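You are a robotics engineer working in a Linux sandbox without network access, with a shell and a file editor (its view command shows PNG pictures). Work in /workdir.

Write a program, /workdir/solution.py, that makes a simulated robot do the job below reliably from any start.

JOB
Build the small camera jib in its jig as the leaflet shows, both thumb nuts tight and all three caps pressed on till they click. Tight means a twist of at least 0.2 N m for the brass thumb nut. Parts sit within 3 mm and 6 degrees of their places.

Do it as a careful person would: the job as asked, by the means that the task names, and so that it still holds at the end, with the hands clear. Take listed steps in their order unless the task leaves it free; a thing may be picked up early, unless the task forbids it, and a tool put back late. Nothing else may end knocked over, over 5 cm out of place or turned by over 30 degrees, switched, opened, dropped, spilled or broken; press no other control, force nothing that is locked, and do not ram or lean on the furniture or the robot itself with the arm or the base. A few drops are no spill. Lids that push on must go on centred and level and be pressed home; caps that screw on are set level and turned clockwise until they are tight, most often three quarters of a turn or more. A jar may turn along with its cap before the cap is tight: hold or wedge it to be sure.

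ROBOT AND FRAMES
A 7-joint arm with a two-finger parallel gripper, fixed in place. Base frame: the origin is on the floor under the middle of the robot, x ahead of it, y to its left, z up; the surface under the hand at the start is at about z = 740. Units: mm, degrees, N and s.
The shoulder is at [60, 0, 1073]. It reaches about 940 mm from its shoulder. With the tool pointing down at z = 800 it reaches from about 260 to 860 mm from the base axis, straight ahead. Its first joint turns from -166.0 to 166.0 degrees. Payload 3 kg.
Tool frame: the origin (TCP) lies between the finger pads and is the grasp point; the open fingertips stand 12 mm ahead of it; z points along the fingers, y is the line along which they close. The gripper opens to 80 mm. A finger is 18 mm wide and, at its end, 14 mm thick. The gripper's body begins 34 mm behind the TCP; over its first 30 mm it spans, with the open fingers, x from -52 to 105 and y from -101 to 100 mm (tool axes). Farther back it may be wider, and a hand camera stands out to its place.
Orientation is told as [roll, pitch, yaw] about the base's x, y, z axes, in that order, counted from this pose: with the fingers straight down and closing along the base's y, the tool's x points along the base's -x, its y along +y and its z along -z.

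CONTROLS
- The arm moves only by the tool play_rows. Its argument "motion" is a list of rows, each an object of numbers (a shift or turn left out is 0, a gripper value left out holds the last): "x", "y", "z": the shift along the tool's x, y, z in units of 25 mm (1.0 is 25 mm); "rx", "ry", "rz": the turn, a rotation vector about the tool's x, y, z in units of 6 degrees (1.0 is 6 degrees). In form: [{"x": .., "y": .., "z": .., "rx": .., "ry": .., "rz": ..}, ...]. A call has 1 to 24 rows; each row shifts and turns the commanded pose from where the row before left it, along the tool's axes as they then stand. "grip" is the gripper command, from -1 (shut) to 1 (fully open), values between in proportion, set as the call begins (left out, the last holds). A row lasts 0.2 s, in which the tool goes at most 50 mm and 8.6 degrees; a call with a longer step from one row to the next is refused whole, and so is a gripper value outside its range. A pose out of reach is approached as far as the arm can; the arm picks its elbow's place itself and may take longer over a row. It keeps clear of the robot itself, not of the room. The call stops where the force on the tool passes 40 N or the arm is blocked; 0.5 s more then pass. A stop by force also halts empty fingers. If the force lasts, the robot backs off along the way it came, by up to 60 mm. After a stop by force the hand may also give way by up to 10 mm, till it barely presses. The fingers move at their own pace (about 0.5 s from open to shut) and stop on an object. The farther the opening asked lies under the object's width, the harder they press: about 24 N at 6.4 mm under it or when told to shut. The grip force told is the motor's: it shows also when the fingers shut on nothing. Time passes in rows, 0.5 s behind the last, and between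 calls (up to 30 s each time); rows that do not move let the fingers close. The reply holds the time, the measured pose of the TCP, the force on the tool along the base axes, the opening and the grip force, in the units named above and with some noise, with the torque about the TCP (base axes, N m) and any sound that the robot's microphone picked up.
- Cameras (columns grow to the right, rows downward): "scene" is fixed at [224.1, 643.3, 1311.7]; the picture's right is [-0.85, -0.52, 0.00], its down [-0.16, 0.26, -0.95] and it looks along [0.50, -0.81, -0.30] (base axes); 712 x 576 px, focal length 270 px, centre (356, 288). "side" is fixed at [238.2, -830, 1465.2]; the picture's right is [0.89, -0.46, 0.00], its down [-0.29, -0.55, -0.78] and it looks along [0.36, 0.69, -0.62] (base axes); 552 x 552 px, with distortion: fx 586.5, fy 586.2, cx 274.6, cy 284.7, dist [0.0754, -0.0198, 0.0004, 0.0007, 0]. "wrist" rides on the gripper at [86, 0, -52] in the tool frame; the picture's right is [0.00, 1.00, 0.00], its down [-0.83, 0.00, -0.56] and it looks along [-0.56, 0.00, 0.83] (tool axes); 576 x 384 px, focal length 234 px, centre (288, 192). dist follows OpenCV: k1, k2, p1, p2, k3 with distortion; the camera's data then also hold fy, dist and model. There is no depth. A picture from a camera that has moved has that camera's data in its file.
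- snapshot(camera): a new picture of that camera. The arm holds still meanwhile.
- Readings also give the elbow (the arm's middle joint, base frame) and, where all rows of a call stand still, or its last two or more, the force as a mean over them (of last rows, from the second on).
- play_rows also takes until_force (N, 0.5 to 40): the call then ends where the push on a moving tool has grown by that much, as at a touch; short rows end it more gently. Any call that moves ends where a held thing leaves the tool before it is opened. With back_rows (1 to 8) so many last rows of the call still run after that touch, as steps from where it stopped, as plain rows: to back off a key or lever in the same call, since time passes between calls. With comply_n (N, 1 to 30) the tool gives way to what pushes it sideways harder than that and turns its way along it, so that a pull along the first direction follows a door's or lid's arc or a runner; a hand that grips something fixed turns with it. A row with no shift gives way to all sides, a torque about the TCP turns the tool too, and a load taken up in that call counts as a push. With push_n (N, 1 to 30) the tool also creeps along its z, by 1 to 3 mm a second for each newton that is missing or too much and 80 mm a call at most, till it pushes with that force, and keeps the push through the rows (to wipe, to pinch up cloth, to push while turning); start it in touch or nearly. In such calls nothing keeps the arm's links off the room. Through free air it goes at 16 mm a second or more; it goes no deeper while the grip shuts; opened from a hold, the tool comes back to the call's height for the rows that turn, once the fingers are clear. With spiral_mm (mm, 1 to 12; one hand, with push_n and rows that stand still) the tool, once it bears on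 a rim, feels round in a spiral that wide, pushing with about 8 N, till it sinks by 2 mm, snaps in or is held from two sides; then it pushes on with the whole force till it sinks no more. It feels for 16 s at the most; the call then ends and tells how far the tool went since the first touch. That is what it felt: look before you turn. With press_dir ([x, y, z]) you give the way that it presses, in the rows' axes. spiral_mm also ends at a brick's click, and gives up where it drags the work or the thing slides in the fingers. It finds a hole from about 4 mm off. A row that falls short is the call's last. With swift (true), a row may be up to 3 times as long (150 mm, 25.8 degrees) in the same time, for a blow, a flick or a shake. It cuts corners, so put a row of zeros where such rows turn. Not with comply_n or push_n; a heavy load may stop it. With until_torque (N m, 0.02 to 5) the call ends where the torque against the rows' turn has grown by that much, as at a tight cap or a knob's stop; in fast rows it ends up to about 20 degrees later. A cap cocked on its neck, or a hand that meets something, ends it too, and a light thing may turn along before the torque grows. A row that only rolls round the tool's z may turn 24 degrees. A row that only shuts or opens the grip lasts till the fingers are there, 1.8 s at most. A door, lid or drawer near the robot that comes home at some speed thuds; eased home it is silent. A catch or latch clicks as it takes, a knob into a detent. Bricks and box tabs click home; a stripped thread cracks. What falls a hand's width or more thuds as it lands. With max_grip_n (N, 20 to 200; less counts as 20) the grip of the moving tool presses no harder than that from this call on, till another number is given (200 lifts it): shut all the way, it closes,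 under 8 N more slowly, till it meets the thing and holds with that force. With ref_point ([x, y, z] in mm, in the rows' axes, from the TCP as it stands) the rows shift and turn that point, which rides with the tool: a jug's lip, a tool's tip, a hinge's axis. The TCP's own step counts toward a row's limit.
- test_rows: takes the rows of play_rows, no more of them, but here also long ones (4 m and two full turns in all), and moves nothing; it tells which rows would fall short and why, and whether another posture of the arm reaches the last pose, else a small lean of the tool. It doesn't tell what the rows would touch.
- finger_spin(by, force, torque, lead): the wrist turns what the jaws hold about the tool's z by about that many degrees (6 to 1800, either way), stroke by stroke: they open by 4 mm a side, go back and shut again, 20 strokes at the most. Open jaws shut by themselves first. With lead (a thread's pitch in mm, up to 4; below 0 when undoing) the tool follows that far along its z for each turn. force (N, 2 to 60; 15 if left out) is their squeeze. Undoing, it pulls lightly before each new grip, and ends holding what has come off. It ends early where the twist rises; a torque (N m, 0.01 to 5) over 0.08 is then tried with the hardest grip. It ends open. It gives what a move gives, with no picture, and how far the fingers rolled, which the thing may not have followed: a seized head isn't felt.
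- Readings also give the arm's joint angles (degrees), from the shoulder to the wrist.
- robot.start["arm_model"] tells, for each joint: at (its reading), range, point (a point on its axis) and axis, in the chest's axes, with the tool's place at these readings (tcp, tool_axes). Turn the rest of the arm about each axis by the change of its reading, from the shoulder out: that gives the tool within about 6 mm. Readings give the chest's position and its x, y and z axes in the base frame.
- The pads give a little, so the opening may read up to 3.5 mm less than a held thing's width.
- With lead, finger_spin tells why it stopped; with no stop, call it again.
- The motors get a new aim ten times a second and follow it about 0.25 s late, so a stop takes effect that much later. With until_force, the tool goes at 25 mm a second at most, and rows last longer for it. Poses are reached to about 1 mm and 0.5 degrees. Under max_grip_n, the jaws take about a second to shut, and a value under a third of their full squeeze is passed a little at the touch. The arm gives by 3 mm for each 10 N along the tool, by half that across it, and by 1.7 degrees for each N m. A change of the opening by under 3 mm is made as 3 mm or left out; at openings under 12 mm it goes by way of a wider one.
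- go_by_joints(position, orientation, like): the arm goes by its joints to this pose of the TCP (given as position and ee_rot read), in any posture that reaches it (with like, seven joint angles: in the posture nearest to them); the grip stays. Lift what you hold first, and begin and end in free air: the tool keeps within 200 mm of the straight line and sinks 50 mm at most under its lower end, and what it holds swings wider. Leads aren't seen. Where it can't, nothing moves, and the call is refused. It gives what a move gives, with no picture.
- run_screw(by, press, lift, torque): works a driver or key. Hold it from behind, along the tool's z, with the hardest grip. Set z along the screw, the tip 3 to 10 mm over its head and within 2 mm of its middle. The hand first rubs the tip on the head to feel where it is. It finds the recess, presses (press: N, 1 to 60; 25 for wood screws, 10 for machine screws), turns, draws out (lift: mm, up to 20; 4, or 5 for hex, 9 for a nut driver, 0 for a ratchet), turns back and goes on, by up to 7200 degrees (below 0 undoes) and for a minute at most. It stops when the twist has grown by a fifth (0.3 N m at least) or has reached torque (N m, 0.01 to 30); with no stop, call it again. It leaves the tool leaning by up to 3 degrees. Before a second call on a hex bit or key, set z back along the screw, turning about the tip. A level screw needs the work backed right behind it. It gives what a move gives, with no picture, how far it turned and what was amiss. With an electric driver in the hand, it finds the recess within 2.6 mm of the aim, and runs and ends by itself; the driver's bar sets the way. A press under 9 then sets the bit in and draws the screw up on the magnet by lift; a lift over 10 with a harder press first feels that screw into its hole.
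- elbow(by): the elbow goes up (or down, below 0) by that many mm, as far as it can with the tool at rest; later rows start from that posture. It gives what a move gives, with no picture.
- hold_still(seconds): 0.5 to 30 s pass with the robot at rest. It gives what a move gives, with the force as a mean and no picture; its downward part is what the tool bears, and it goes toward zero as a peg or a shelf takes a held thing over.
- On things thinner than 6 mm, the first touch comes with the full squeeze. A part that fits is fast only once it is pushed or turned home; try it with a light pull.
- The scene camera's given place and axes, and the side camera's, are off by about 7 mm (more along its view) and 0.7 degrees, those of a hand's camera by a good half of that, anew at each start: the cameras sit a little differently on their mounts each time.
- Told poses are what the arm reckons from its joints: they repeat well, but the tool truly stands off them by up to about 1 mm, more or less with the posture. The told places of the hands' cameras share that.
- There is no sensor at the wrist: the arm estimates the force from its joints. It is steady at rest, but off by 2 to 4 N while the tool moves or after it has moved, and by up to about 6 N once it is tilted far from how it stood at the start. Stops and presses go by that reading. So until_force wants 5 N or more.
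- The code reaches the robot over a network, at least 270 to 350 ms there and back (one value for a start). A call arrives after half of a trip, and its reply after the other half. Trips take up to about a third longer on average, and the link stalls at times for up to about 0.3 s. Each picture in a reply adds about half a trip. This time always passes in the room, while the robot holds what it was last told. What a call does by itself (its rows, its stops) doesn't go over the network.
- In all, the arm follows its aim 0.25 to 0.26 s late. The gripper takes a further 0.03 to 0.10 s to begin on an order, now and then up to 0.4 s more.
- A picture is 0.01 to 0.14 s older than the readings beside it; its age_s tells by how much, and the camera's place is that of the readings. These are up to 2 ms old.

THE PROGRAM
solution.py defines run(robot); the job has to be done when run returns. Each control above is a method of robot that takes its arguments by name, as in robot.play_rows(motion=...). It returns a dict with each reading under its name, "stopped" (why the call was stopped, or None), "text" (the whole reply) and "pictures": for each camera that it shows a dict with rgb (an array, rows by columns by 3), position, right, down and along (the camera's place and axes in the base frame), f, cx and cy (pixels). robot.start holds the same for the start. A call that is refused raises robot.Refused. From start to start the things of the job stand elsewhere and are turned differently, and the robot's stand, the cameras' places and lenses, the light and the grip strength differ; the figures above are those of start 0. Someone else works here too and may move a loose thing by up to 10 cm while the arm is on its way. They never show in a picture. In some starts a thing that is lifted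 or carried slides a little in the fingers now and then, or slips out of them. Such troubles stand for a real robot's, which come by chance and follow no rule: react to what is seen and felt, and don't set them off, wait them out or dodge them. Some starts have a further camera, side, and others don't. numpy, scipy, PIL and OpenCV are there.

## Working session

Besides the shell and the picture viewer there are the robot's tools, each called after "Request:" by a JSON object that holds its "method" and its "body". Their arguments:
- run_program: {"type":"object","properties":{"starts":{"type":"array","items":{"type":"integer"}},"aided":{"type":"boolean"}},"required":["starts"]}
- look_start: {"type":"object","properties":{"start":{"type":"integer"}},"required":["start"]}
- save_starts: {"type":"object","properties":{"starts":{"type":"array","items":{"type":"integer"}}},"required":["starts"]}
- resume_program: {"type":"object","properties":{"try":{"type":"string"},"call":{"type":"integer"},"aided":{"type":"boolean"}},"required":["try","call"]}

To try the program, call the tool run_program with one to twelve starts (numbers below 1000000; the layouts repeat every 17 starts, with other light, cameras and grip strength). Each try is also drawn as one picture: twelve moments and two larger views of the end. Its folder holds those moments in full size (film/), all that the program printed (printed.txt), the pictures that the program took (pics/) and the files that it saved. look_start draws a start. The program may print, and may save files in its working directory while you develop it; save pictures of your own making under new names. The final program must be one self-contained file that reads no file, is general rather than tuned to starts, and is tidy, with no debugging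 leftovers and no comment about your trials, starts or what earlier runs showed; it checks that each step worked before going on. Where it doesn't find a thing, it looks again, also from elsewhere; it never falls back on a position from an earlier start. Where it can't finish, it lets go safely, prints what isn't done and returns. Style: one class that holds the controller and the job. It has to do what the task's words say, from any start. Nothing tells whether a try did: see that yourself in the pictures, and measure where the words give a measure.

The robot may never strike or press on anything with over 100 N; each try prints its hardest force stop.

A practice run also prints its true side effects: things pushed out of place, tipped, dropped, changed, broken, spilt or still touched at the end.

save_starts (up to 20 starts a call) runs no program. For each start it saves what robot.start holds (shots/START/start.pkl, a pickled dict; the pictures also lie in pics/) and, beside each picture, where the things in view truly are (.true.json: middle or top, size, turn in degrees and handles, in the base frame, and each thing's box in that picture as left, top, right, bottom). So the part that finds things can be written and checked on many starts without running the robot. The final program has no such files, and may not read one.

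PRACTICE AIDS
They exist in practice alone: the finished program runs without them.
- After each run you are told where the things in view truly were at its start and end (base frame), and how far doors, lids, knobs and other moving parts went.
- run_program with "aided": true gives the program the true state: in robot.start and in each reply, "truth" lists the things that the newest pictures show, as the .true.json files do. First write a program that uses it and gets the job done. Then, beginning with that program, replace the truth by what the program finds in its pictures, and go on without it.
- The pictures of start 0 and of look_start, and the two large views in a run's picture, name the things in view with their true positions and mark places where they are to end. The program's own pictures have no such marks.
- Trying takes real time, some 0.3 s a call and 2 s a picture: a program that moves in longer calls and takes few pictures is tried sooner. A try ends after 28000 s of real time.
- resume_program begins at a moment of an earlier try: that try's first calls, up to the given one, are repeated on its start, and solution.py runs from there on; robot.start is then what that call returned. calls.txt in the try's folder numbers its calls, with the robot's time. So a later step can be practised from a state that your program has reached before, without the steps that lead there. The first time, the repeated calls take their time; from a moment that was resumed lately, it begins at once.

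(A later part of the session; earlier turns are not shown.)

Request:
{"method": "run_program", "body": {"starts": [300,301,302,303,304,305,306,307,308,309,310,311]}}

```text
start 300: the program ran to its end; ended at 1508 s after 765 calls; force stops 14, the hardest at 42 N; side effects: none; picture: runs/042_start300/film.png
truly, at the start (base frame, mm): mast bracket middle [766.0, 142.0, 761.0], turned -75.0 degrees; camera bracket middle [800.0, -440.0, 763.0], turned -73.0 degrees; spacer middle [710.0, -442.0, 744.0], turned -76.0 degrees; spacer middle [620.0, -340.0, 744.0], turned -87.0 degrees; spacer middle [545.0, -368.0, 744.0], turned -95.0 degrees; spacer middle [625.0, -460.0, 744.0], turned -85.0 degrees; jib boom middle [568.0, -75.0, 765.0], turned -90.0 degrees; leveling bar middle [654.0, -150.0, 746.0], turned -90.0 degrees; large counterweight middle [637.0, 54.0, 747.0], turned -63.0 degrees; small counterweight middle [476.0, 139.0, 746.0], turned -113.0 degrees; brass thumb nut middle [662.0, 142.0, 748.0], turned -89.0 degrees; pin cap middle [529.0, -509.0, 747.0], turned -110.0 degrees; brass thumb nut middle [801.0, 215.0, 748.0], turned -117.0 degrees; pin cap middle [609.0, -538.0, 747.0], turned -94.0 degrees; post cap middle [601.0, 205.0, 748.0], turned -112.0 degrees
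truly, at the end (base frame, mm): mast bracket middle [748.0, -75.0, 773.0], turned -90.0 degrees; camera bracket middle [756.0, -331.0, 775.0], turned -90.0 degrees; spacer middle [793.0, -315.0, 770.0], turned -48.0 degrees; spacer middle [793.0, -75.0, 770.0], turned -57.0 degrees; spacer middle [739.0, -75.0, 770.0], turned -66.0 degrees; spacer middle [738.0, -314.0, 770.0], turned -39.0 degrees; jib boom middle [738.0, -130.0, 799.0], turned -90.0 degrees; leveling bar middle [793.0, -195.0, 780.0], turned -90.0 degrees; large counterweight middle [739.0, 54.0, 793.0], turned -2.0 degrees; small counterweight middle [739.0, 56.0, 806.0], turned -128.0 degrees; brass thumb nut middle [793.0, -75.0, 794.0], turned -130.0 degrees; pin cap middle [738.0, -315.0, 794.0], turned -95.0 degrees; brass thumb nut middle [738.0, -75.0, 794.0], turned -160.0 degrees; pin cap middle [793.0, -315.0, 794.0], turned -79.0 degrees; post cap middle [739.0, 55.0, 821.0], turned -127.0 degrees; leaflet middle [995.0, -182.0, 873.0], turned -96.0 degrees
Trying the spacer again: the spacer has slid in the fingers.
The jib is built.

start 301: the program ran to its end; ended at 1493 s after 765 calls; force stops 14, the hardest at 44 N; side effects: none; picture: runs/042_start301/film.png
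truly, at the start (base frame, mm): mast bracket middle [785.0, 128.0, 761.0], turned -68.0 degrees; camera bracket middle [767.0, -397.0, 763.0], turned -100.0 degrees; spacer middle [553.0, -304.0, 744.0], turned -90.0 degrees; spacer middle [458.0, -346.0, 744.0], turned -97.0 degrees; spacer middle [573.0, -367.0, 744.0], turned -119.0 degrees; spacer middle [585.0, -443.0, 744.0], turned -73.0 degrees; jib boom middle [550.0, -64.0, 765.0], turned -90.0 degrees; leveling bar middle [617.0, -190.0, 746.0], turned -92.0 degrees; large counterweight middle [633.0, 130.0, 747.0], turned -67.0 degrees; small counterweight middle [526.0, 210.0, 746.0], turned -105.0 degrees; brass thumb nut middle [858.0, 225.0, 748.0], turned -121.0 degrees; pin cap middle [512.0, -421.0, 747.0], turned -78.0 degrees; brass thumb nut middle [762.0, 215.0, 748.0], turned -129.0 degrees; pin cap middle [774.0, -470.0, 747.0], turned -85.0 degrees; post cap middle [679.0, 237.0, 748.0], turned -59.0 degrees
truly, at the end (base frame, mm): mast bracket middle [748.0, -75.0, 773.0], turned -90.0 degrees; camera bracket middle [756.0, -331.0, 775.0], turned -90.0 degrees; spacer middle [739.0, -76.0, 770.0], turned -58.0 degrees; spacer middle [793.0, -316.0, 770.0], turned -53.0 degrees; spacer middle [793.0, -76.0, 770.0], turned -90.0 degrees; spacer middle [738.0, -315.0, 770.0], turned -29.0 degrees; jib boom middle [738.0, -130.0, 799.0], turned -90.0 degrees; leveling bar middle [793.0, -196.0, 780.0], turned 90.0 degrees; large counterweight middle [739.0, 55.0, 793.0], turned -22.0 degrees; small counterweight middle [739.0, 55.0, 806.0], turned -135.0 degrees; brass thumb nut middle [738.0, -75.0, 794.0], turned -167.0 degrees; pin cap middle [738.0, -315.0, 794.0], turned -63.0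 degrees; brass thumb nut middle [793.0, -75.0, 794.0], turned -173.0 degrees; pin cap middle [793.0, -315.0, 794.0], turned -85.0 degrees; post cap middle [739.0, 55.0, 821.0], turned -77.0 degrees; leaflet middle [972.0, -251.0, 873.0], turned -90.0 degrees
Trying the post cap again: the post cap has slid in the fingers.
The jib is built.

start 302: the program ran to its end; ended at 1382 s after 710 calls; force stops 16, the hardest at 44 N; side effects: none; picture: runs/042_start302/film.png
truly, at the start (base frame, mm): mast bracket middle [768.0, 133.0, 761.0], turned -89.0 degrees; camera bracket middle [848.0, -434.0, 763.0], turned -71.0 degrees; spacer middle [552.0, -406.0, 744.0], turned -104.0 degrees; spacer middle [544.0, -459.0, 744.0], turned -89.0 degrees; spacer middle [628.0, -347.0, 744.0], turned -93.0 degrees; spacer middle [616.0, -398.0, 744.0], turned -94.0 degrees; jib boom middle [539.0, -132.0, 765.0], turned -103.0 degrees; leveling bar middle [637.0, -104.0, 746.0], turned -88.0 degrees; large counterweight middle [599.0, 132.0, 747.0], turned -71.0 degrees; small counterweight middle [475.0, 185.0, 746.0], turned -61.0 degrees; brass thumb nut middle [749.0, 280.0, 748.0], turned -58.0 degrees; pin cap middle [638.0, -538.0, 747.0], turned -62.0 degrees; brass thumb nut middle [874.0, 254.0, 748.0], turned -65.0 degrees; pin cap middle [708.0, -469.0, 747.0], turned -79.0 degrees; post cap middle [684.0, 206.0, 748.0], turned -56.0 degrees
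truly, at the end (base frame, mm): mast bracket middle [748.0, -76.0, 773.0], turned -90.0 degrees; camera bracket middle [755.0, -332.0, 775.0], turned -90.0 degrees; spacer middle [793.0, -316.0, 770.0], turned -58.0 degrees; spacer middle [738.0, -316.0, 770.0], turned -44.0 degrees; spacer middle [793.0, -76.0, 770.0], turned -63.0 degrees; spacer middle [738.0, -76.0, 770.0], turned -65.0 degrees; jib boom middle [738.0, -130.0, 799.0], turned -90.0 degrees; leveling bar middle [793.0, -196.0, 780.0], turned -90.0 degrees; large counterweight middle [740.0, 55.0, 793.0], turned -26.0 degrees; small counterweight middle [740.0, 55.0, 806.0], turned -91.0 degrees; brass thumb nut middle [738.0, -76.0, 794.0], turned -99.0 degrees; pin cap middle [737.0, -316.0, 794.0], turned -48.0 degrees; brass thumb nut middle [793.0, -76.0, 794.0], turned -104.0 degrees; pin cap middle [792.0, -316.0, 794.0], turned -79.0 degrees; post cap middle [739.0, 55.0, 821.0], turned -72.0 degrees; leaflet middle [991.0, -22.0, 873.0], turned -95.0 degrees
The jib is built.

start 303: the program ran to its end; ended at 1385 s after 708 calls; force stops 10, the hardest at 41 N; side effects: none; picture: runs/042_start303/film.png
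truly, at the start (base frame, mm): mast bracket middle [867.0, 91.0, 761.0], turned -119.0 degrees; camera bracket middle [750.0, -408.0, 763.0], turned -80.0 degrees; spacer middle [581.0, -354.0, 744.0], turned -82.0 degrees; spacer middle [647.0, -323.0, 744.0], turned -61.0 degrees; spacer middle [645.0, -369.0, 744.0], turned -74.0 degrees; spacer middle [667.0, -482.0, 744.0], turned -120.0 degrees; jib boom middle [522.0, -128.0, 765.0], turned -76.0 degrees; leveling bar middle [633.0, -54.0, 746.0], turned -91.0 degrees; large counterweight middle [595.0, 137.0, 747.0], turned -89.0 degrees; small counterweight middle [501.0, 148.0, 746.0], turned -69.0 degrees; brass thumb nut middle [851.0, 226.0, 748.0], turned -105.0 degrees; pin cap middle [740.0, -562.0, 747.0], turned -117.0 degrees; brass thumb nut middle [718.0, 157.0, 748.0], turned -116.0 degrees; pin cap middle [615.0, -539.0, 747.0], turned -110.0 degrees; post cap middle [717.0, 213.0, 748.0], turned -92.0 degrees
truly, at the end (base frame, mm): mast bracket middle [748.0, -75.0, 773.0], turned -90.0 degrees; camera bracket middle [756.0, -331.0, 775.0], turned -90.0 degrees; spacer middle [793.0, -315.0, 770.0], turned -53.0 degrees; spacer middle [793.0, -75.0, 770.0], turned -61.0 degrees; spacer middle [739.0, -76.0, 770.0], turned -75.0 degrees; spacer middle [738.0, -315.0, 770.0], turned -76.0 degrees; jib boom middle [738.0, -130.0, 799.0], turned -90.0 degrees; leveling bar middle [793.0, -195.0, 780.0], turned -90.0 degrees; large counterweight middle [739.0, 55.0, 793.0], turned -44.0 degrees; small counterweight middle [739.0, 55.0, 806.0], turned -83.0 degrees; brass thumb nut middle [738.0, -75.0, 794.0], turned -148.0 degrees; pin cap middle [738.0, -315.0, 794.0], turned 32.0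 degrees; brass thumb nut middle [793.0, -75.0, 794.0], turned 173.0 degrees; pin cap middle [793.0, -315.0, 794.0], turned -96.0 degrees; post cap middle [739.0, 55.0, 821.0], turned -105.0 degrees; leaflet middle [994.0, -224.0, 873.0], turned -101.0 degrees
The jib is built.

start 304: the program ran to its end; ended at 1441 s after 716 calls; force stops 15, the hardest at 45 N; side effects: none; picture: runs/042_start304/film.png
truly, at the start (base frame, mm): mast bracket middle [706.0, 111.0, 761.0], turned -88.0 degrees; camera bracket middle [802.0, -405.0, 763.0], turned -67.0 degrees; spacer middle [643.0, -343.0, 744.0], turned -122.0 degrees; spacer middle [684.0, -497.0, 744.0], turned -87.0 degrees; spacer middle [596.0, -364.0, 744.0], turned -57.0 degrees; spacer middle [604.0, -457.0, 744.0], turned -89.0 degrees; jib boom middle [553.0, -96.0, 765.0], turned -91.0 degrees; leveling bar middle [615.0, -111.0, 746.0], turned -95.0 degrees; large counterweight middle [467.0, 62.0, 747.0], turned -72.0 degrees; small counterweight middle [568.0, 181.0, 746.0], turned -120.0 degrees; brass thumb nut middle [841.0, 238.0, 748.0], turned -105.0 degrees; pin cap middle [622.0, -552.0, 747.0], turned -89.0 degrees; brass thumb nut middle [813.0, 149.0, 748.0], turned -104.0 degrees; pin cap middle [687.0, -426.0, 747.0], turned -112.0 degrees; post cap middle [739.0, 212.0, 748.0], turned -61.0 degrees
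truly, at the end (base frame, mm): mast bracket middle [748.0, -75.0, 773.0], turned -90.0 degrees; camera bracket middle [756.0, -331.0, 775.0], turned -90.0 degrees; spacer middle [793.0, -76.0, 770.0], turned -123.0 degrees; spacer middle [738.0, -315.0, 770.0], turned -39.0 degrees; spacer middle [738.0, -75.0, 770.0], turned -27.0 degrees; spacer middle [793.0, -316.0, 770.0], turned -44.0 degrees; jib boom middle [738.0, -130.0, 799.0], turned -90.0 degrees; leveling bar middle [793.0, -195.0, 780.0], turned 90.0 degrees; large counterweight middle [739.0, 54.0, 793.0], turned -28.0 degrees; small counterweight middle [738.0, 55.0, 806.0], turned -135.0 degrees; brass thumb nut middle [738.0, -75.0, 794.0], turned -131.0 degrees; pin cap middle [738.0, -315.0, 794.0], turned -68.0 degrees; brass thumb nut middle [793.0, -75.0, 794.0], turned -150.0 degrees; pin cap middle [793.0, -315.0, 794.0], turned -96.0 degrees; post cap middle [738.0, 55.0, 821.0], turned -77.0 degrees; leaflet middle [969.0, -43.0, 873.0], turned -82.0 degrees
The jib is built.

start 305: the program ran to its end; ended at 1466 s after 738 calls; force stops 12, the hardest at 42 N; side effects: none; picture: runs/042_start305/film.png
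truly, at the start (base frame, mm): mast bracket middle [683.0, 126.0, 761.0], turned -57.0 degrees; camera bracket middle [763.0, -399.0, 763.0], turned -80.0 degrees; spacer middle [525.0, -390.0, 744.0], turned -72.0 degrees; spacer middle [509.0, -442.0, 744.0], turned -75.0 degrees; spacer middle [595.0, -395.0, 744.0], turned -88.0 degrees; spacer middle [742.0, -510.0, 744.0], turned -114.0 degrees; jib boom middle [535.0, -150.0, 765.0], turned -103.0 degrees; leveling bar middle [653.0, -136.0, 746.0], turned -93.0 degrees; large counterweight middle [555.0, 133.0, 747.0], turned -60.0 degrees; small counterweight middle [582.0, 263.0, 746.0], turned -94.0 degrees; brass thumb nut middle [865.0, 149.0, 748.0], turned -111.0 degrees; pin cap middle [696.0, -552.0, 747.0], turned -58.0 degrees; brass thumb nut middle [765.0, 264.0, 748.0], turned -115.0 degrees; pin cap middle [609.0, -496.0, 747.0], turned -78.0 degrees; post cap middle [697.0, 247.0, 748.0], turned -128.0 degrees
truly, at the end (base frame, mm): mast bracket middle [748.0, -75.0, 773.0], turned -90.0 degrees; camera bracket middle [756.0, -331.0, 775.0], turned -90.0 degrees; spacer middle [738.0, -75.0, 770.0], turned -28.0 degrees; spacer middle [793.0, -316.0, 770.0], turned -32.0 degrees; spacer middle [793.0, -75.0, 770.0], turned -59.0 degrees; spacer middle [738.0, -315.0, 770.0], turned -115.0 degrees; jib boom middle [737.0, -130.0, 799.0], turned -90.0 degrees; leveling bar middle [792.0, -195.0, 780.0], turned 90.0 degrees; large counterweight middle [738.0, 55.0, 793.0], turned -15.0 degrees; small counterweight middle [738.0, 55.0, 806.0], turned -124.0 degrees; brass thumb nut middle [793.0, -75.0, 794.0], turned -153.0 degrees; pin cap middle [738.0, -315.0, 794.0], turned -44.0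 degrees; brass thumb nut middle [738.0, -75.0, 794.0], turned -156.0 degrees; pin cap middle [793.0, -315.0, 794.0], turned -64.0 degrees; post cap middle [738.0, 55.0, 821.0], turned -143.0 degrees; leaflet middle [963.0, -150.0, 873.0], turned -95.0 degrees
The jib is built.

start 306: the program ran to its end; ended at 1360 s after 701 calls; force stops 13, the hardest at 42 N; side effects: none; picture: runs/042_start306/film.png
truly, at the start (base frame, mm): mast bracket middle [795.0, 184.0, 761.0], turned -88.0 degrees; camera bracket middle [801.0, -435.0, 763.0], turned -87.0 degrees; spacer middle [460.0, -314.0, 744.0], turned -64.0 degrees; spacer middle [520.0, -427.0, 744.0], turned -110.0 degrees; spacer middle [556.0, -381.0, 744.0], turned -95.0 degrees; spacer middle [640.0, -415.0, 744.0], turned -101.0 degrees; jib boom middle [543.0, -129.0, 765.0], turned -96.0 degrees; leveling bar middle [629.0, -110.0, 746.0], turned -87.0 degrees; large counterweight middle [551.0, 123.0, 747.0], turned -94.0 degrees; small counterweight middle [594.0, 259.0, 746.0], turned -59.0 degrees; brass thumb nut middle [683.0, 128.0, 748.0], turned -122.0 degrees; pin cap middle [696.0, -553.0, 747.0], turned -111.0 degrees; brass thumb nut middle [751.0, 278.0, 748.0], turned -114.0 degrees; pin cap middle [699.0, -512.0, 747.0], turned -103.0 degrees; post cap middle [703.0, 258.0, 748.0], turned -93.0 degrees
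truly, at the end (base frame, mm): mast bracket middle [748.0, -75.0, 773.0], turned -90.0 degrees; camera bracket middle [755.0, -332.0, 775.0], turned -90.0 degrees; spacer middle [793.0, -316.0, 770.0], turned -20.0 degrees; spacer middle [738.0, -316.0, 770.0], turned -66.0 degrees; spacer middle [738.0, -75.0, 770.0], turned -51.0 degrees; spacer middle [793.0, -76.0, 770.0], turned -86.0 degrees; jib boom middle [738.0, -130.0, 799.0], turned -90.0 degrees; leveling bar middle [793.0, -195.0, 780.0], turned -90.0 degrees; large counterweight middle [739.0, 55.0, 793.0], turned -50.0 degrees; small counterweight middle [739.0, 54.0, 806.0], turned -89.0 degrees; brass thumb nut middle [793.0, -76.0, 794.0], turned -148.0 degrees; pin cap middle [737.0, -316.0, 794.0], turned -96.0 degrees; brass thumb nut middle [738.0, -75.0, 794.0], turned -156.0 degrees; pin cap middle [792.0, -316.0, 794.0], turned -73.0 degrees; post cap middle [739.0, 55.0, 821.0], turned -108.0 degrees; leaflet middle [968.0, -99.0, 873.0], turned -85.0 degrees
The jib is built.

start 307: the program ran to its end; ended at 1598 s after 810 calls; force stops 14, the hardest at 41 N; side effects: none; picture: runs/042_start307/film.png
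truly, at the start (base frame, mm): mast bracket middle [838.0, 165.0, 761.0], turned -82.0 degrees; camera bracket middle [760.0, -402.0, 763.0], turned -98.0 degrees; spacer middle [610.0, -324.0, 744.0], turned -71.0 degrees; spacer middle [511.0, -457.0, 744.0], turned -119.0 degrees; spacer middle [639.0, -375.0, 744.0], turned -69.0 degrees; spacer middle [692.0, -481.0, 744.0], turned -113.0 degrees; jib boom middle [535.0, -193.0, 765.0], turned -90.0 degrees; leveling bar middle [634.0, -52.0, 746.0], turned -78.0 degrees; large counterweight middle [569.0, 133.0, 747.0], turned -55.0 degrees; small counterweight middle [538.0, 257.0, 746.0], turned -84.0 degrees; brass thumb nut middle [861.0, 261.0, 748.0], turned -127.0 degrees; pin cap middle [650.0, -561.0, 747.0], turned -77.0 degrees; brass thumb nut middle [691.0, 134.0, 748.0], turned -99.0 degrees; pin cap middle [738.0, -518.0, 747.0], turned -115.0 degrees; post cap middle [743.0, 223.0, 748.0], turned -109.0 degrees
truly, at the end (base frame, mm): mast bracket middle [748.0, -75.0, 773.0], turned -90.0 degrees; camera bracket middle [756.0, -332.0, 775.0], turned -90.0 degrees; spacer middle [739.0, -75.0, 770.0], turned -41.0 degrees; spacer middle [738.0, -315.0, 770.0], turned -75.0 degrees; spacer middle [793.0, -75.0, 770.0], turned -71.0 degrees; spacer middle [792.0, -316.0, 770.0], turned -83.0 degrees; jib boom middle [738.0, -130.0, 799.0], turned -90.0 degrees; leveling bar middle [793.0, -196.0, 780.0], turned -90.0 degrees; large counterweight middle [739.0, 55.0, 793.0], turned -10.0 degrees; small counterweight middle [739.0, 55.0, 806.0], turned -119.0 degrees; brass thumb nut middle [738.0, -75.0, 794.0], turned -170.0 degrees; pin cap middle [738.0, -315.0, 794.0], turned -62.0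 degrees; brass thumb nut middle [793.0, -75.0, 794.0], turned -147.0 degrees; pin cap middle [793.0, -315.0, 794.0], turned -113.0 degrees; post cap middle [739.0, 55.0, 821.0], turned -124.0 degrees; leaflet middle [946.0, -179.0, 873.0], turned -93.0 degrees
Trying the thumb nut again: the thumb nut has slid in the fingers.
Trying the small counterweight again: the small counterweight slipped out of the fingers.
The jib is built.

start 308: the program ran to its end; ended at 1648 s after 794 calls; force stops 15, the hardest at 41 N; side effects: none; picture: runs/042_start308/film.png
truly, at the start (base frame, mm): mast bracket middle [818.0, 165.0, 761.0], turned -95.0 degrees; camera bracket middle [820.0, -468.0, 763.0], turned -106.0 degrees; spacer middle [497.0, -327.0, 744.0], turned -80.0 degrees; spacer middle [487.0, -424.0, 744.0], turned -96.0 degrees; spacer middle [606.0, -381.0, 744.0], turned -125.0 degrees; spacer middle [557.0, -385.0, 744.0], turned -93.0 degrees; jib boom middle [541.0, -98.0, 765.0], turned -79.0 degrees; leveling bar middle [633.0, -200.0, 746.0], turned -95.0 degrees; large counterweight middle [592.0, 166.0, 747.0], turned -86.0 degrees; small counterweight middle [665.0, 155.0, 746.0], turned -99.0 degrees; brass thumb nut middle [740.0, 223.0, 748.0], turned -98.0 degrees; pin cap middle [528.0, -512.0, 747.0], turned -129.0 degrees; brass thumb nut middle [877.0, 242.0, 748.0], turned -69.0 degrees; pin cap middle [733.0, -429.0, 747.0], turned -97.0 degrees; post cap middle [748.0, 107.0, 748.0], turned -73.0 degrees
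truly, at the end (base frame, mm): mast bracket middle [748.0, -75.0, 773.0], turned -90.0 degrees; camera bracket middle [756.0, -331.0, 775.0], turned -90.0 degrees; spacer middle [739.0, -75.0, 770.0], turned -50.0 degrees; spacer middle [738.0, -315.0, 770.0], turned -50.0 degrees; spacer middle [794.0, -75.0, 770.0], turned -95.0 degrees; spacer middle [793.0, -315.0, 770.0], turned -50.0 degrees; jib boom middle [738.0, -129.0, 799.0], turned -90.0 degrees; leveling bar middle [793.0, -195.0, 780.0], turned 90.0 degrees; large counterweight middle [739.0, 55.0, 793.0], turned -41.0 degrees; small counterweight middle [739.0, 56.0, 806.0], turned -100.0 degrees; brass thumb nut middle [793.0, -75.0, 794.0], turned -142.0 degrees; pin cap middle [738.0, -315.0, 794.0], turned -112.0 degrees; brass thumb nut middle [738.0, -75.0, 794.0], turned -111.0 degrees; pin cap middle [793.0, -315.0, 794.0], turned -97.0 degrees; post cap middle [738.0, 56.0, 821.0], turned -164.0 degrees; leaflet middle [982.0, -175.0, 873.0], turned -77.0 degrees
Trying the levelling bar again: the levelling bar slipped out of the fingers.
Trying the large counterweight again: the large counterweight has slid in the fingers.
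The jib is built.

start 309: the program ran to its end; ended at 1410 s after 733 calls; force stops 14, the hardest at 47 N; side effects: none; picture: runs/042_start309/film.png
truly, at the start (base frame, mm): mast bracket middle [831.0, 156.0, 761.0], turned -122.0 degrees; camera bracket middle [750.0, -450.0, 763.0], turned -88.0 degrees; spacer middle [590.0, -294.0, 744.0], turned -99.0 degrees; spacer middle [445.0, -336.0, 744.0], turned -64.0 degrees; spacer middle [522.0, -372.0, 744.0], turned -124.0 degrees; spacer middle [597.0, -444.0, 744.0], turned -107.0 degrees; jib boom middle [535.0, -101.0, 765.0], turned -91.0 degrees; leveling bar middle [627.0, -53.0, 746.0], turned -103.0 degrees; large counterweight middle [473.0, 18.0, 747.0], turned -86.0 degrees; small counterweight middle [686.0, 125.0, 746.0], turned -95.0 degrees; brass thumb nut middle [630.0, 124.0, 748.0], turned -101.0 degrees; pin cap middle [628.0, -517.0, 747.0], turned -92.0 degrees; brass thumb nut middle [822.0, 242.0, 748.0], turned -110.0 degrees; pin cap middle [717.0, -528.0, 747.0], turned -76.0 degrees; post cap middle [537.0, 166.0, 748.0], turned -117.0 degrees
truly, at the end (base frame, mm): mast bracket middle [748.0, -76.0, 773.0], turned -90.0 degrees; camera bracket middle [756.0, -331.0, 775.0], turned -90.0 degrees; spacer middle [793.0, -76.0, 770.0], turned -68.0 degrees; spacer middle [793.0, -316.0, 770.0], turned -20.0 degrees; spacer middle [739.0, -76.0, 770.0], turned -78.0 degrees; spacer middle [738.0, -315.0, 770.0], turned -62.0 degrees; jib boom middle [738.0, -130.0, 799.0], turned -90.0 degrees; leveling bar middle [793.0, -196.0, 780.0], turned 90.0 degrees; large counterweight middle [738.0, 54.0, 793.0], turned -16.0 degrees; small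 counterweight middle [738.0, 54.0, 806.0], turned 175.0 degrees; brass thumb nut middle [793.0, -76.0, 794.0], turned -145.0 degrees; pin cap middle [738.0, -315.0, 794.0], turned -77.0 degrees; brass thumb nut middle [738.0, -76.0, 794.0], turned -170.0 degrees; pin cap middle [793.0, -315.0, 794.0], turned -61.0 degrees; post cap middle [738.0, 55.0, 821.0], turned -132.0 degrees; leaflet middle [1015.0, -172.0, 873.0], turned -89.0 degrees
Trying the large counterweight again: the large counterweight slipped out of the fingers.
The jib is built.

start 310: the program ran to its end; ended at 1506 s after 762 calls; force stops 16, the hardest at 42 N; side effects: none; picture: runs/042_start310/film.png
truly, at the start (base frame, mm): mast bracket middle [768.0, 141.0, 761.0], turned -116.0 degrees; camera bracket middle [888.0, -312.0, 763.0], turned -107.0 degrees; spacer middle [612.0, -296.0, 744.0], turned -76.0 degrees; spacer middle [696.0, -508.0, 744.0], turned -67.0 degrees; spacer middle [593.0, -364.0, 744.0], turned -84.0 degrees; spacer middle [631.0, -453.0, 744.0], turned -78.0 degrees; jib boom middle [521.0, -147.0, 765.0], turned -98.0 degrees; leveling bar middle [608.0, -65.0, 746.0], turned -97.0 degrees; large counterweight middle [587.0, 145.0, 747.0], turned -110.0 degrees; small counterweight middle [508.0, 105.0, 746.0], turned -83.0 degrees; brass thumb nut middle [738.0, 269.0, 748.0], turned -112.0 degrees; pin cap middle [680.0, -558.0, 747.0], turned -60.0 degrees; brass thumb nut middle [793.0, 248.0, 748.0], turned -96.0 degrees; pin cap middle [691.0, -394.0, 747.0], turned -92.0 degrees; post cap middle [662.0, 224.0, 748.0], turned -110.0 degrees
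truly, at the end (base frame, mm): mast bracket middle [748.0, -75.0, 773.0], turned -90.0 degrees; camera bracket middle [756.0, -331.0, 775.0], turned -90.0 degrees; spacer middle [794.0, -75.0, 770.0], turned -46.0 degrees; spacer middle [738.0, -315.0, 770.0], turned -38.0 degrees; spacer middle [738.0, -75.0, 770.0], turned -59.0 degrees; spacer middle [793.0, -315.0, 770.0], turned -34.0 degrees; jib boom middle [738.0, -129.0, 799.0], turned -90.0 degrees; leveling bar middle [793.0, -195.0, 780.0], turned 90.0 degrees; large counterweight middle [739.0, 56.0, 793.0], turned -65.0 degrees; small counterweight middle [738.0, 56.0, 806.0], turned -101.0 degrees; brass thumb nut middle [738.0, -75.0, 794.0], turned -154.0 degrees; pin cap middle [738.0, -315.0, 794.0], turned -45.0 degrees; brass thumb nut middle [793.0, -75.0, 794.0], turned -143.0 degrees; pin cap middle [793.0, -315.0, 794.0], turned -47.0 degrees; post cap middle [738.0, 56.0, 821.0], turned -125.0 degrees; leaflet middle [994.0, -29.0, 873.0], turned -86.0 degrees
Trying the camera bracket again: the camera bracket slipped out of the fingers.
Trying the small counterweight again: the small counterweight slipped out of the fingers.
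The jib is built.

start 311: the program ran to its end; ended at 1477 s after 754 calls; force stops 15, the hardest at 42 N; side effects: none; picture: runs/042_start311/film.png
truly, at the start (base frame, mm): mast bracket middle [703.0, 137.0, 761.0], turned -126.0 degrees; camera bracket middle [843.0, -440.0, 763.0], turned -75.0 degrees; spacer middle [529.0, -335.0, 744.0], turned -67.0 degrees; spacer middle [594.0, -486.0, 744.0], turned -60.0 degrees; spacer middle [747.0, -404.0, 744.0], turned -86.0 degrees; spacer middle [648.0, -455.0, 744.0], turned -78.0 degrees; jib boom middle [570.0, -58.0, 765.0], turned -96.0 degrees; leveling bar middle [649.0, -174.0, 746.0], turned -87.0 degrees; large counterweight middle [485.0, 36.0, 747.0], turned -65.0 degrees; small counterweight middle [547.0, 265.0, 746.0], turned -79.0 degrees; brass thumb nut middle [743.0, 217.0, 748.0], turned -66.0 degrees; pin cap middle [540.0, -448.0, 747.0], turned -111.0 degrees; brass thumb nut middle [831.0, 270.0, 748.0], turned -75.0 degrees; pin cap middle [757.0, -524.0, 747.0], turned -90.0 degrees; post cap middle [553.0, 188.0, 748.0], turned -71.0 degrees
truly, at the end (base frame, mm): mast bracket middle [748.0, -75.0, 773.0], turned -90.0 degrees; camera bracket middle [755.0, -331.0, 775.0], turned -90.0 degrees; spacer middle [738.0, -75.0, 770.0], turned -39.0 degrees; spacer middle [737.0, -315.0, 770.0], turned -14.0 degrees; spacer middle [793.0, -75.0, 770.0], turned -54.0 degrees; spacer middle [792.0, -315.0, 770.0], turned -34.0 degrees; jib boom middle [738.0, -130.0, 799.0], turned -90.0 degrees; leveling bar middle [792.0, -195.0, 780.0], turned -90.0 degrees; large counterweight middle [739.0, 55.0, 793.0], turned -5.0 degrees; small counterweight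 middle [738.0, 55.0, 806.0], turned -109.0 degrees; brass thumb nut middle [793.0, -76.0, 794.0], turned -106.0 degrees; pin cap middle [792.0, -315.0, 794.0], turned -96.0 degrees; brass thumb nut middle [738.0, -75.0, 794.0], turned -120.0 degrees; pin cap middle [737.0, -315.0, 794.0], turned 74.0 degrees; post cap middle [738.0, 55.0, 821.0], turned -85.0 degrees; leaflet middle [998.0, 6.0, 873.0], turned -81.0 degrees
The jib is built.
```

View /workdir/runs/042_start303/film.png

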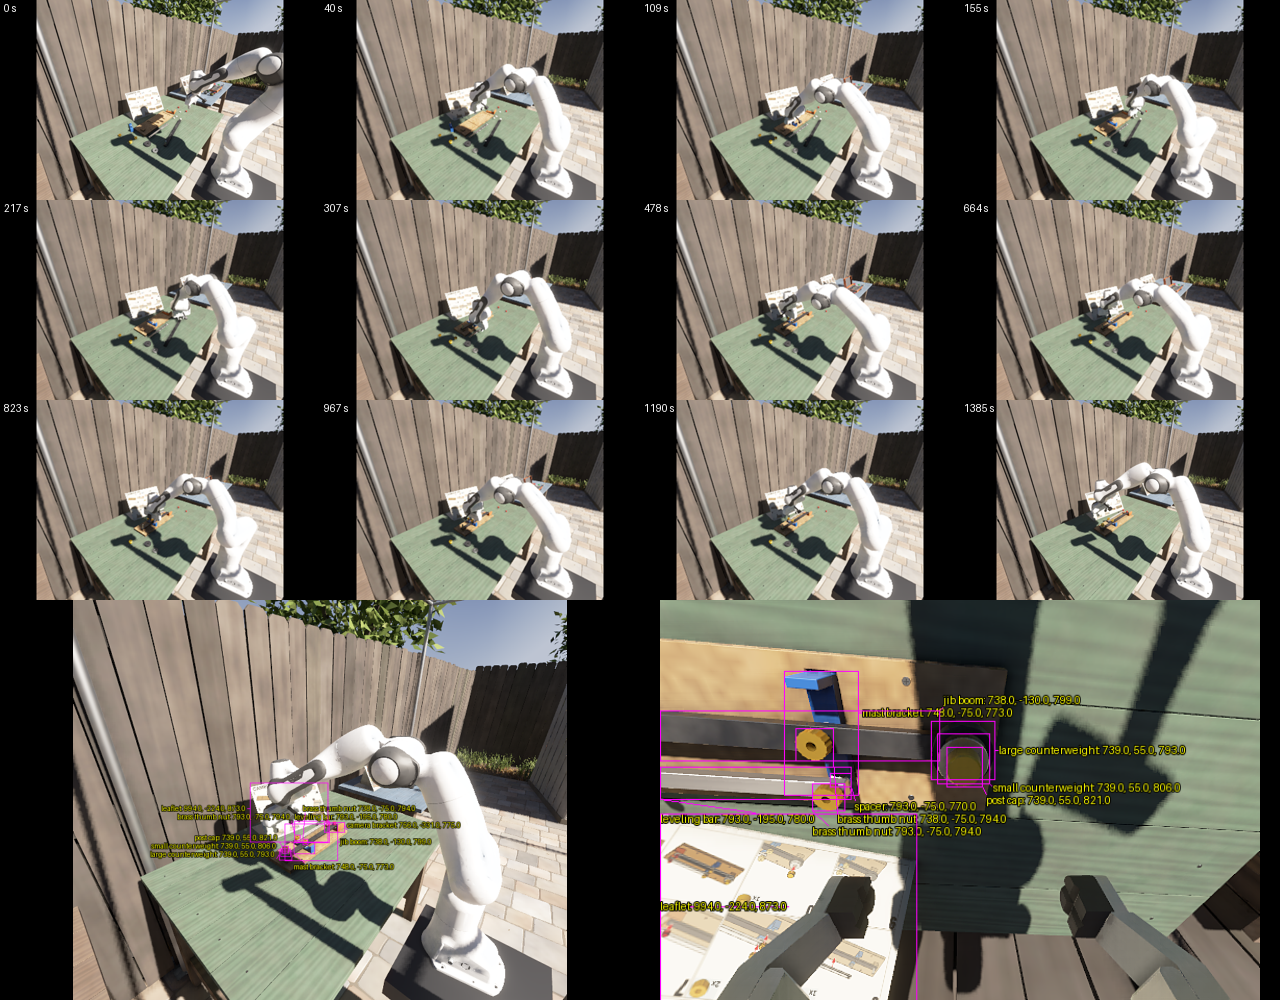

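```bash
cd /workdir; md5sum solution.py; cat dev/nuts2.py | head -50
```

```text
3884b492a6168afeb56a9314db633dd8  solution.py
"""aided dev runs: nut yaw by truth just before set-on and after tightening"""
import sys,glob,pickle,numpy as np
for d in sorted(sum([glob.glob(f'/workdir/runs/{r}_start*') for r in sys.argv[1:]],[])):
    seq={}
    for f in sorted(glob.glob(d+'/view_*.pkl'), key=lambda f:int(f.split('_')[-1][:-4])):
        v=pickle.load(open(f,'rb'))
        for t in v['truth'] or []:
            if 'nut' in t.get('name','') and 'centre' in t:
                c=t['centre']
                for x in (793,738):
                    if abs(c[0]-x)<6 and abs(c[1]+75)<6:
                        s=seq.setdefault(x,{})
                        if c[2]>806: s['on']=t['yaw']
                        elif c[2]<796: s['end']=t['yaw']
    print(d[-14:],{x:(s.get('on'),s.get('end'),(s['on']-s['end']+180)%360-180 if len(s)==2 else None) for x,s in seq.items()})
```

Request:
{"method": "run_program", "body": {"starts": [312,313,314,315,316]}}

```text
start 312: the program ran to its end; ended at 1430 s after 707 calls; force stops 14, the hardest at 42 N; side effects: none; picture: runs/043_start312/film.png
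truly, at the start (base frame, mm): mast bracket middle [741.0, 157.0, 761.0], turned -78.0 degrees; camera bracket middle [729.0, -403.0, 763.0], turned -96.0 degrees; spacer middle [587.0, -388.0, 744.0], turned -97.0 degrees; spacer middle [498.0, -424.0, 744.0], turned -70.0 degrees; spacer middle [642.0, -405.0, 744.0], turned -78.0 degrees; spacer middle [613.0, -447.0, 744.0], turned -109.0 degrees; jib boom middle [541.0, -155.0, 765.0], turned -76.0 degrees; leveling bar middle [651.0, -108.0, 746.0], turned -94.0 degrees; large counterweight middle [534.0, 119.0, 747.0], turned -90.0 degrees; small counterweight middle [632.0, 140.0, 746.0], turned -91.0 degrees; brass thumb nut middle [849.0, 247.0, 748.0], turned -115.0 degrees; pin cap middle [685.0, -468.0, 747.0], turned -106.0 degrees; brass thumb nut middle [739.0, 272.0, 748.0], turned -114.0 degrees; pin cap middle [797.0, -466.0, 747.0], turned -90.0 degrees; post cap middle [668.0, 238.0, 748.0], turned -68.0 degrees
truly, at the end (base frame, mm): mast bracket middle [748.0, -75.0, 773.0], turned -90.0 degrees; camera bracket middle [756.0, -331.0, 775.0], turned -90.0 degrees; spacer middle [739.0, -75.0, 770.0], turned -68.0 degrees; spacer middle [738.0, -315.0, 770.0], turned -25.0 degrees; spacer middle [793.0, -75.0, 770.0], turned -63.0 degrees; spacer middle [793.0, -315.0, 770.0], turned -64.0 degrees; jib boom middle [739.0, -129.0, 799.0], turned -90.0 degrees; leveling bar middle [793.0, -194.0, 780.0], turned 90.0 degrees; large counterweight middle [740.0, 55.0, 793.0], turned -45.0 degrees; small counterweight middle [740.0, 56.0, 806.0], turned -105.0 degrees; brass thumb nut middle [793.0, -75.0, 794.0], turned -154.0 degrees; pin cap middle [738.0, -315.0, 794.0], turned -107.0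 degrees; brass thumb nut middle [738.0, -75.0, 794.0], turned -153.0 degrees; pin cap middle [793.0, -315.0, 794.0], turned 60.0 degrees; post cap middle [739.0, 56.0, 821.0], turned -82.0 degrees; leaflet middle [1030.0, -89.0, 873.0], turned -91.0 degrees
The jib is built.

start 313: the program ran to its end; ended at 1614 s after 799 calls; force stops 16, the hardest at 42 N; side effects: none; picture: runs/043_start313/film.png
truly, at the start (base frame, mm): mast bracket middle [758.0, 117.0, 761.0], turned -96.0 degrees; camera bracket middle [807.0, -448.0, 763.0], turned -58.0 degrees; spacer middle [714.0, -459.0, 744.0], turned -56.0 degrees; spacer middle [507.0, -345.0, 744.0], turned -57.0 degrees; spacer middle [625.0, -386.0, 744.0], turned -67.0 degrees; spacer middle [576.0, -455.0, 744.0], turned -119.0 degrees; jib boom middle [561.0, -120.0, 765.0], turned -92.0 degrees; leveling bar middle [653.0, -113.0, 746.0], turned -87.0 degrees; large counterweight middle [604.0, 156.0, 747.0], turned -85.0 degrees; small counterweight middle [652.0, 305.0, 746.0], turned -116.0 degrees; brass thumb nut middle [847.0, 204.0, 748.0], turned -100.0 degrees; pin cap middle [613.0, -529.0, 747.0], turned -113.0 degrees; brass thumb nut middle [796.0, 263.0, 748.0], turned -117.0 degrees; pin cap middle [666.0, -539.0, 747.0], turned -67.0 degrees; post cap middle [622.0, 236.0, 748.0], turned -107.0 degrees
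truly, at the end (base frame, mm): mast bracket middle [748.0, -75.0, 773.0], turned -90.0 degrees; camera bracket middle [756.0, -332.0, 775.0], turned -90.0 degrees; spacer middle [738.0, -75.0, 770.0], turned -25.0 degrees; spacer middle [793.0, -316.0, 770.0], turned -28.0 degrees; spacer middle [794.0, -75.0, 770.0], turned -29.0 degrees; spacer middle [738.0, -316.0, 770.0], turned -74.0 degrees; jib boom middle [738.0, -130.0, 799.0], turned -90.0 degrees; leveling bar middle [793.0, -195.0, 780.0], turned 90.0 degrees; large counterweight middle [739.0, 54.0, 793.0], turned -40.0 degrees; small counterweight middle [739.0, 54.0, 806.0], turned -146.0 degrees; brass thumb nut middle [793.0, -76.0, 794.0], turned -111.0 degrees; pin cap middle [738.0, -315.0, 794.0], turned -108.0 degrees; brass thumb nut middle [738.0, -75.0, 794.0], turned -159.0 degrees; pin cap middle [793.0, -315.0, 794.0], turned -111.0 degrees; post cap middle [738.0, 55.0, 821.0], turned -137.0 degrees; leaflet middle [982.0, -78.0, 873.0], turned -76.0 degrees
Trying the spacer again: the spacer slipped out of the fingers.
The jib is built.

start 314: the program ran to its end; ended at 1394 s after 706 calls; force stops 13, the hardest at 42 N; side effects: none; picture: runs/043_start314/film.png
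truly, at the start (base frame, mm): mast bracket middle [792.0, 137.0, 761.0], turned -62.0 degrees; camera bracket middle [755.0, -433.0, 763.0], turned -72.0 degrees; spacer middle [615.0, -328.0, 744.0], turned -118.0 degrees; spacer middle [540.0, -445.0, 744.0], turned -109.0 degrees; spacer middle [604.0, -383.0, 744.0], turned -55.0 degrees; spacer middle [606.0, -445.0, 744.0], turned -75.0 degrees; jib boom middle [530.0, -162.0, 765.0], turned -92.0 degrees; leveling bar middle [655.0, -103.0, 746.0], turned -94.0 degrees; large counterweight middle [646.0, 143.0, 747.0], turned -88.0 degrees; small counterweight middle [471.0, 109.0, 746.0], turned -62.0 degrees; brass thumb nut middle [728.0, 279.0, 748.0], turned -111.0 degrees; pin cap middle [541.0, -494.0, 747.0], turned -121.0 degrees; brass thumb nut middle [835.0, 241.0, 748.0], turned -94.0 degrees; pin cap middle [681.0, -534.0, 747.0], turned -95.0 degrees; post cap middle [626.0, 204.0, 748.0], turned -90.0 degrees
truly, at the end (base frame, mm): mast bracket middle [748.0, -75.0, 773.0], turned -90.0 degrees; camera bracket middle [756.0, -331.0, 775.0], turned -90.0 degrees; spacer middle [793.0, -75.0, 770.0], turned -89.0 degrees; spacer middle [738.0, -315.0, 770.0], turned -64.0 degrees; spacer middle [738.0, -76.0, 770.0], turned -25.0 degrees; spacer middle [793.0, -315.0, 770.0], turned -30.0 degrees; jib boom middle [737.0, -130.0, 799.0], turned -90.0 degrees; leveling bar middle [792.0, -196.0, 780.0], turned 90.0 degrees; large counterweight middle [738.0, 54.0, 793.0], turned -13.0 degrees; small counterweight middle [738.0, 55.0, 806.0], turned -77.0 degrees; brass thumb nut middle [738.0, -75.0, 794.0], turned -169.0 degrees; pin cap middle [738.0, -315.0, 794.0], turned -107.0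 degrees; brass thumb nut middle [793.0, -75.0, 794.0], turned -135.0 degrees; pin cap middle [793.0, -315.0, 794.0], turned -81.0 degrees; post cap middle [738.0, 55.0, 821.0], turned -104.0 degrees; leaflet middle [983.0, -165.0, 873.0], turned -98.0 degrees
The jib is built.

start 315: the program ran to its end; ended at 1455 s after 723 calls; force stops 12, the hardest at 41 N; side effects: none; picture: runs/043_start315/film.png
truly, at the start (base frame, mm): mast bracket middle [867.0, 155.0, 761.0], turned -59.0 degrees; camera bracket middle [742.0, -431.0, 763.0], turned -112.0 degrees; spacer middle [596.0, -384.0, 744.0], turned -73.0 degrees; spacer middle [555.0, -458.0, 744.0], turned -119.0 degrees; spacer middle [632.0, -337.0, 744.0], turned -89.0 degrees; spacer middle [651.0, -485.0, 744.0], turned -115.0 degrees; jib boom middle [543.0, -136.0, 765.0], turned -79.0 degrees; leveling bar middle [650.0, -173.0, 746.0], turned -96.0 degrees; large counterweight middle [569.0, 135.0, 747.0], turned -86.0 degrees; small counterweight middle [469.0, 134.0, 746.0], turned -69.0 degrees; brass thumb nut middle [844.0, 258.0, 748.0], turned -60.0 degrees; pin cap middle [598.0, -502.0, 747.0], turned -108.0 degrees; brass thumb nut middle [758.0, 123.0, 748.0], turned -55.0 degrees; pin cap middle [717.0, -558.0, 747.0], turned -106.0 degrees; post cap middle [637.0, 170.0, 748.0], turned -122.0 degrees
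truly, at the end (base frame, mm): mast bracket middle [748.0, -75.0, 773.0], turned -90.0 degrees; camera bracket middle [756.0, -331.0, 775.0], turned -90.0 degrees; spacer middle [738.0, -76.0, 770.0], turned -41.0 degrees; spacer middle [738.0, -315.0, 770.0], turned -74.0 degrees; spacer middle [793.0, -75.0, 770.0], turned -135.0 degrees; spacer middle [793.0, -316.0, 770.0], turned -70.0 degrees; jib boom middle [738.0, -131.0, 799.0], turned -90.0 degrees; leveling bar middle [793.0, -196.0, 780.0], turned 90.0 degrees; large counterweight middle [737.0, 54.0, 793.0], turned -41.0 degrees; small counterweight middle [738.0, 54.0, 806.0], turned -84.0 degrees; brass thumb nut middle [738.0, -75.0, 794.0], turned -102.0 degrees; pin cap middle [793.0, -315.0, 794.0], turned -92.0 degrees; brass thumb nut middle [793.0, -76.0, 794.0], turned -128.0 degrees; pin cap middle [738.0, -315.0, 794.0], turned 118.0 degrees; post cap middle [737.0, 54.0, 821.0], turned -136.0 degrees; leaflet middle [957.0, -171.0, 873.0], turned -84.0 degrees
The jib is built.

start 316: the program ran to its end; ended at 1502 s after 764 calls; force stops 16, the hardest at 44 N; side effects: none; picture: runs/043_start316/film.png
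truly, at the start (base frame, mm): mast bracket middle [728.0, 143.0, 761.0], turned -111.0 degrees; camera bracket middle [801.0, -407.0, 763.0], turned -108.0 degrees; spacer middle [554.0, -396.0, 744.0], turned -79.0 degrees; spacer middle [682.0, -399.0, 744.0], turned -122.0 degrees; spacer middle [661.0, -282.0, 744.0], turned -90.0 degrees; spacer middle [712.0, -447.0, 744.0], turned -94.0 degrees; jib boom middle [563.0, -135.0, 765.0], turned -88.0 degrees; leveling bar middle [611.0, -86.0, 746.0], turned -88.0 degrees; large counterweight middle [554.0, 127.0, 747.0], turned -71.0 degrees; small counterweight middle [571.0, 240.0, 746.0], turned -86.0 degrees; brass thumb nut middle [712.0, 238.0, 748.0], turned -94.0 degrees; pin cap middle [637.0, -539.0, 747.0], turned -66.0 degrees; brass thumb nut middle [805.0, 274.0, 748.0], turned -93.0 degrees; pin cap middle [707.0, -550.0, 747.0], turned -90.0 degrees; post cap middle [764.0, 212.0, 748.0], turned -92.0 degrees
truly, at the end (base frame, mm): mast bracket middle [748.0, -75.0, 773.0], turned -90.0 degrees; camera bracket middle [756.0, -331.0, 775.0], turned -90.0 degrees; spacer middle [793.0, -316.0, 770.0], turned -35.0 degrees; spacer middle [739.0, -75.0, 770.0], turned -47.0 degrees; spacer middle [793.0, -75.0, 770.0], turned -60.0 degrees; spacer middle [738.0, -315.0, 770.0], turned -63.0 degrees; jib boom middle [738.0, -130.0, 799.0], turned -90.0 degrees; leveling bar middle [793.0, -195.0, 780.0], turned -90.0 degrees; large counterweight middle [739.0, 56.0, 793.0], turned -26.0 degrees; small counterweight middle [740.0, 55.0, 806.0], turned -116.0 degrees; brass thumb nut middle [793.0, -75.0, 794.0], turned -136.0 degrees; pin cap middle [793.0, -315.0, 794.0], turned -50.0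 degrees; brass thumb nut middle [738.0, -75.0, 794.0], turned -136.0 degrees; pin cap middle [738.0, -315.0, 794.0], turned -75.0 degrees; post cap middle [739.0, 55.0, 821.0], turned -107.0 degrees; leaflet middle [984.0, -71.0, 873.0], turned -101.0 degrees
Trying the pin cap again: the pin cap has slid in the fingers.
The jib is built.
```

```bash
cd /workdir; md5sum solution.py dev/final_042.py; grep -n "#" solution.py | grep -v "# ---" | cut -c1-150; grep -n "open(\|pickle\|truth\|DEV\|sleep" solution.py; grep -A1 "passed its limit" runs/039_start201/log.txt | grep -c " rub "; grep -c "passed its limit" runs/039_start201/log.txt; cat runs/04[23]_start3*/printed.txt | sort | uniq -c
```

```text
3884b492a6168afeb56a9314db633dd8  solution.py
3884b492a6168afeb56a9314db633dd8  dev/final_042.py
14:TABLE = 740.0                   # height of the bench
15:BENCH = (660.0, -130.0, TABLE)  # middle of the area that is searched
17:POCKET = 12.0                   # height of the jig's pocket floors over the bench
18:PITCH = 1.25                    # of the nuts' thread
19:NUT_TRAVEL = 7.0                # from where a nut is set on to its seat
34:# Solids are ("box", x0, x1, y0, y1, z0, z1), or ("disc" | "pin", x, radius, z0, z1).
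35:# Marks are further edges: ("hole", x, radius, z) or ("rim", x0, x1, y0, y1, z).
806:        self.mount = np.eye(4)  # how the camera sits on its told pose
807:        self.table = None       # the bench's hue in this light
809:        self.fixed = []         # the jig, the leaflet and the mounted parts
810:        self.loose = []         # the parts that are still to be mounted
811:        self.bumps = []         # where the fingertips have met something unmapped
812:        self.doubtful = set()   # names of parts that may have tumbled
814:        self.in_hand = None     # the held part's pose in the tool's frame
969:                    views += ring[:-2]  # the last two have the arm in them
1108:                # The pads centre the part and turn it square to themselves.
1527:        except Exception as trouble:  # whatever ends the job, the hand is cleared first
13
13
     17 The jib is built.
      1 Trying the camera bracket again: the camera bracket slipped out of the fingers.
      1 Trying the large counterweight again: the large counterweight has slid in the fingers.
      1 Trying the large counterweight again: the large counterweight slipped out of the fingers.
      1 Trying the levelling bar again: the levelling bar slipped out of the fingers.
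      1 Trying the pin cap again: the pin cap has slid in the fingers.
      1 Trying the post cap again: the post cap has slid in the fingers.
      2 Trying the small counterweight again: the small counterweight slipped out of the fingers.
      1 Trying the spacer again: the spacer has slid in the fingers.
      1 Trying the spacer again: the spacer slipped out of the fingers.
      1 Trying the thumb nut again: the thumb nut has slid in the fingers.
```

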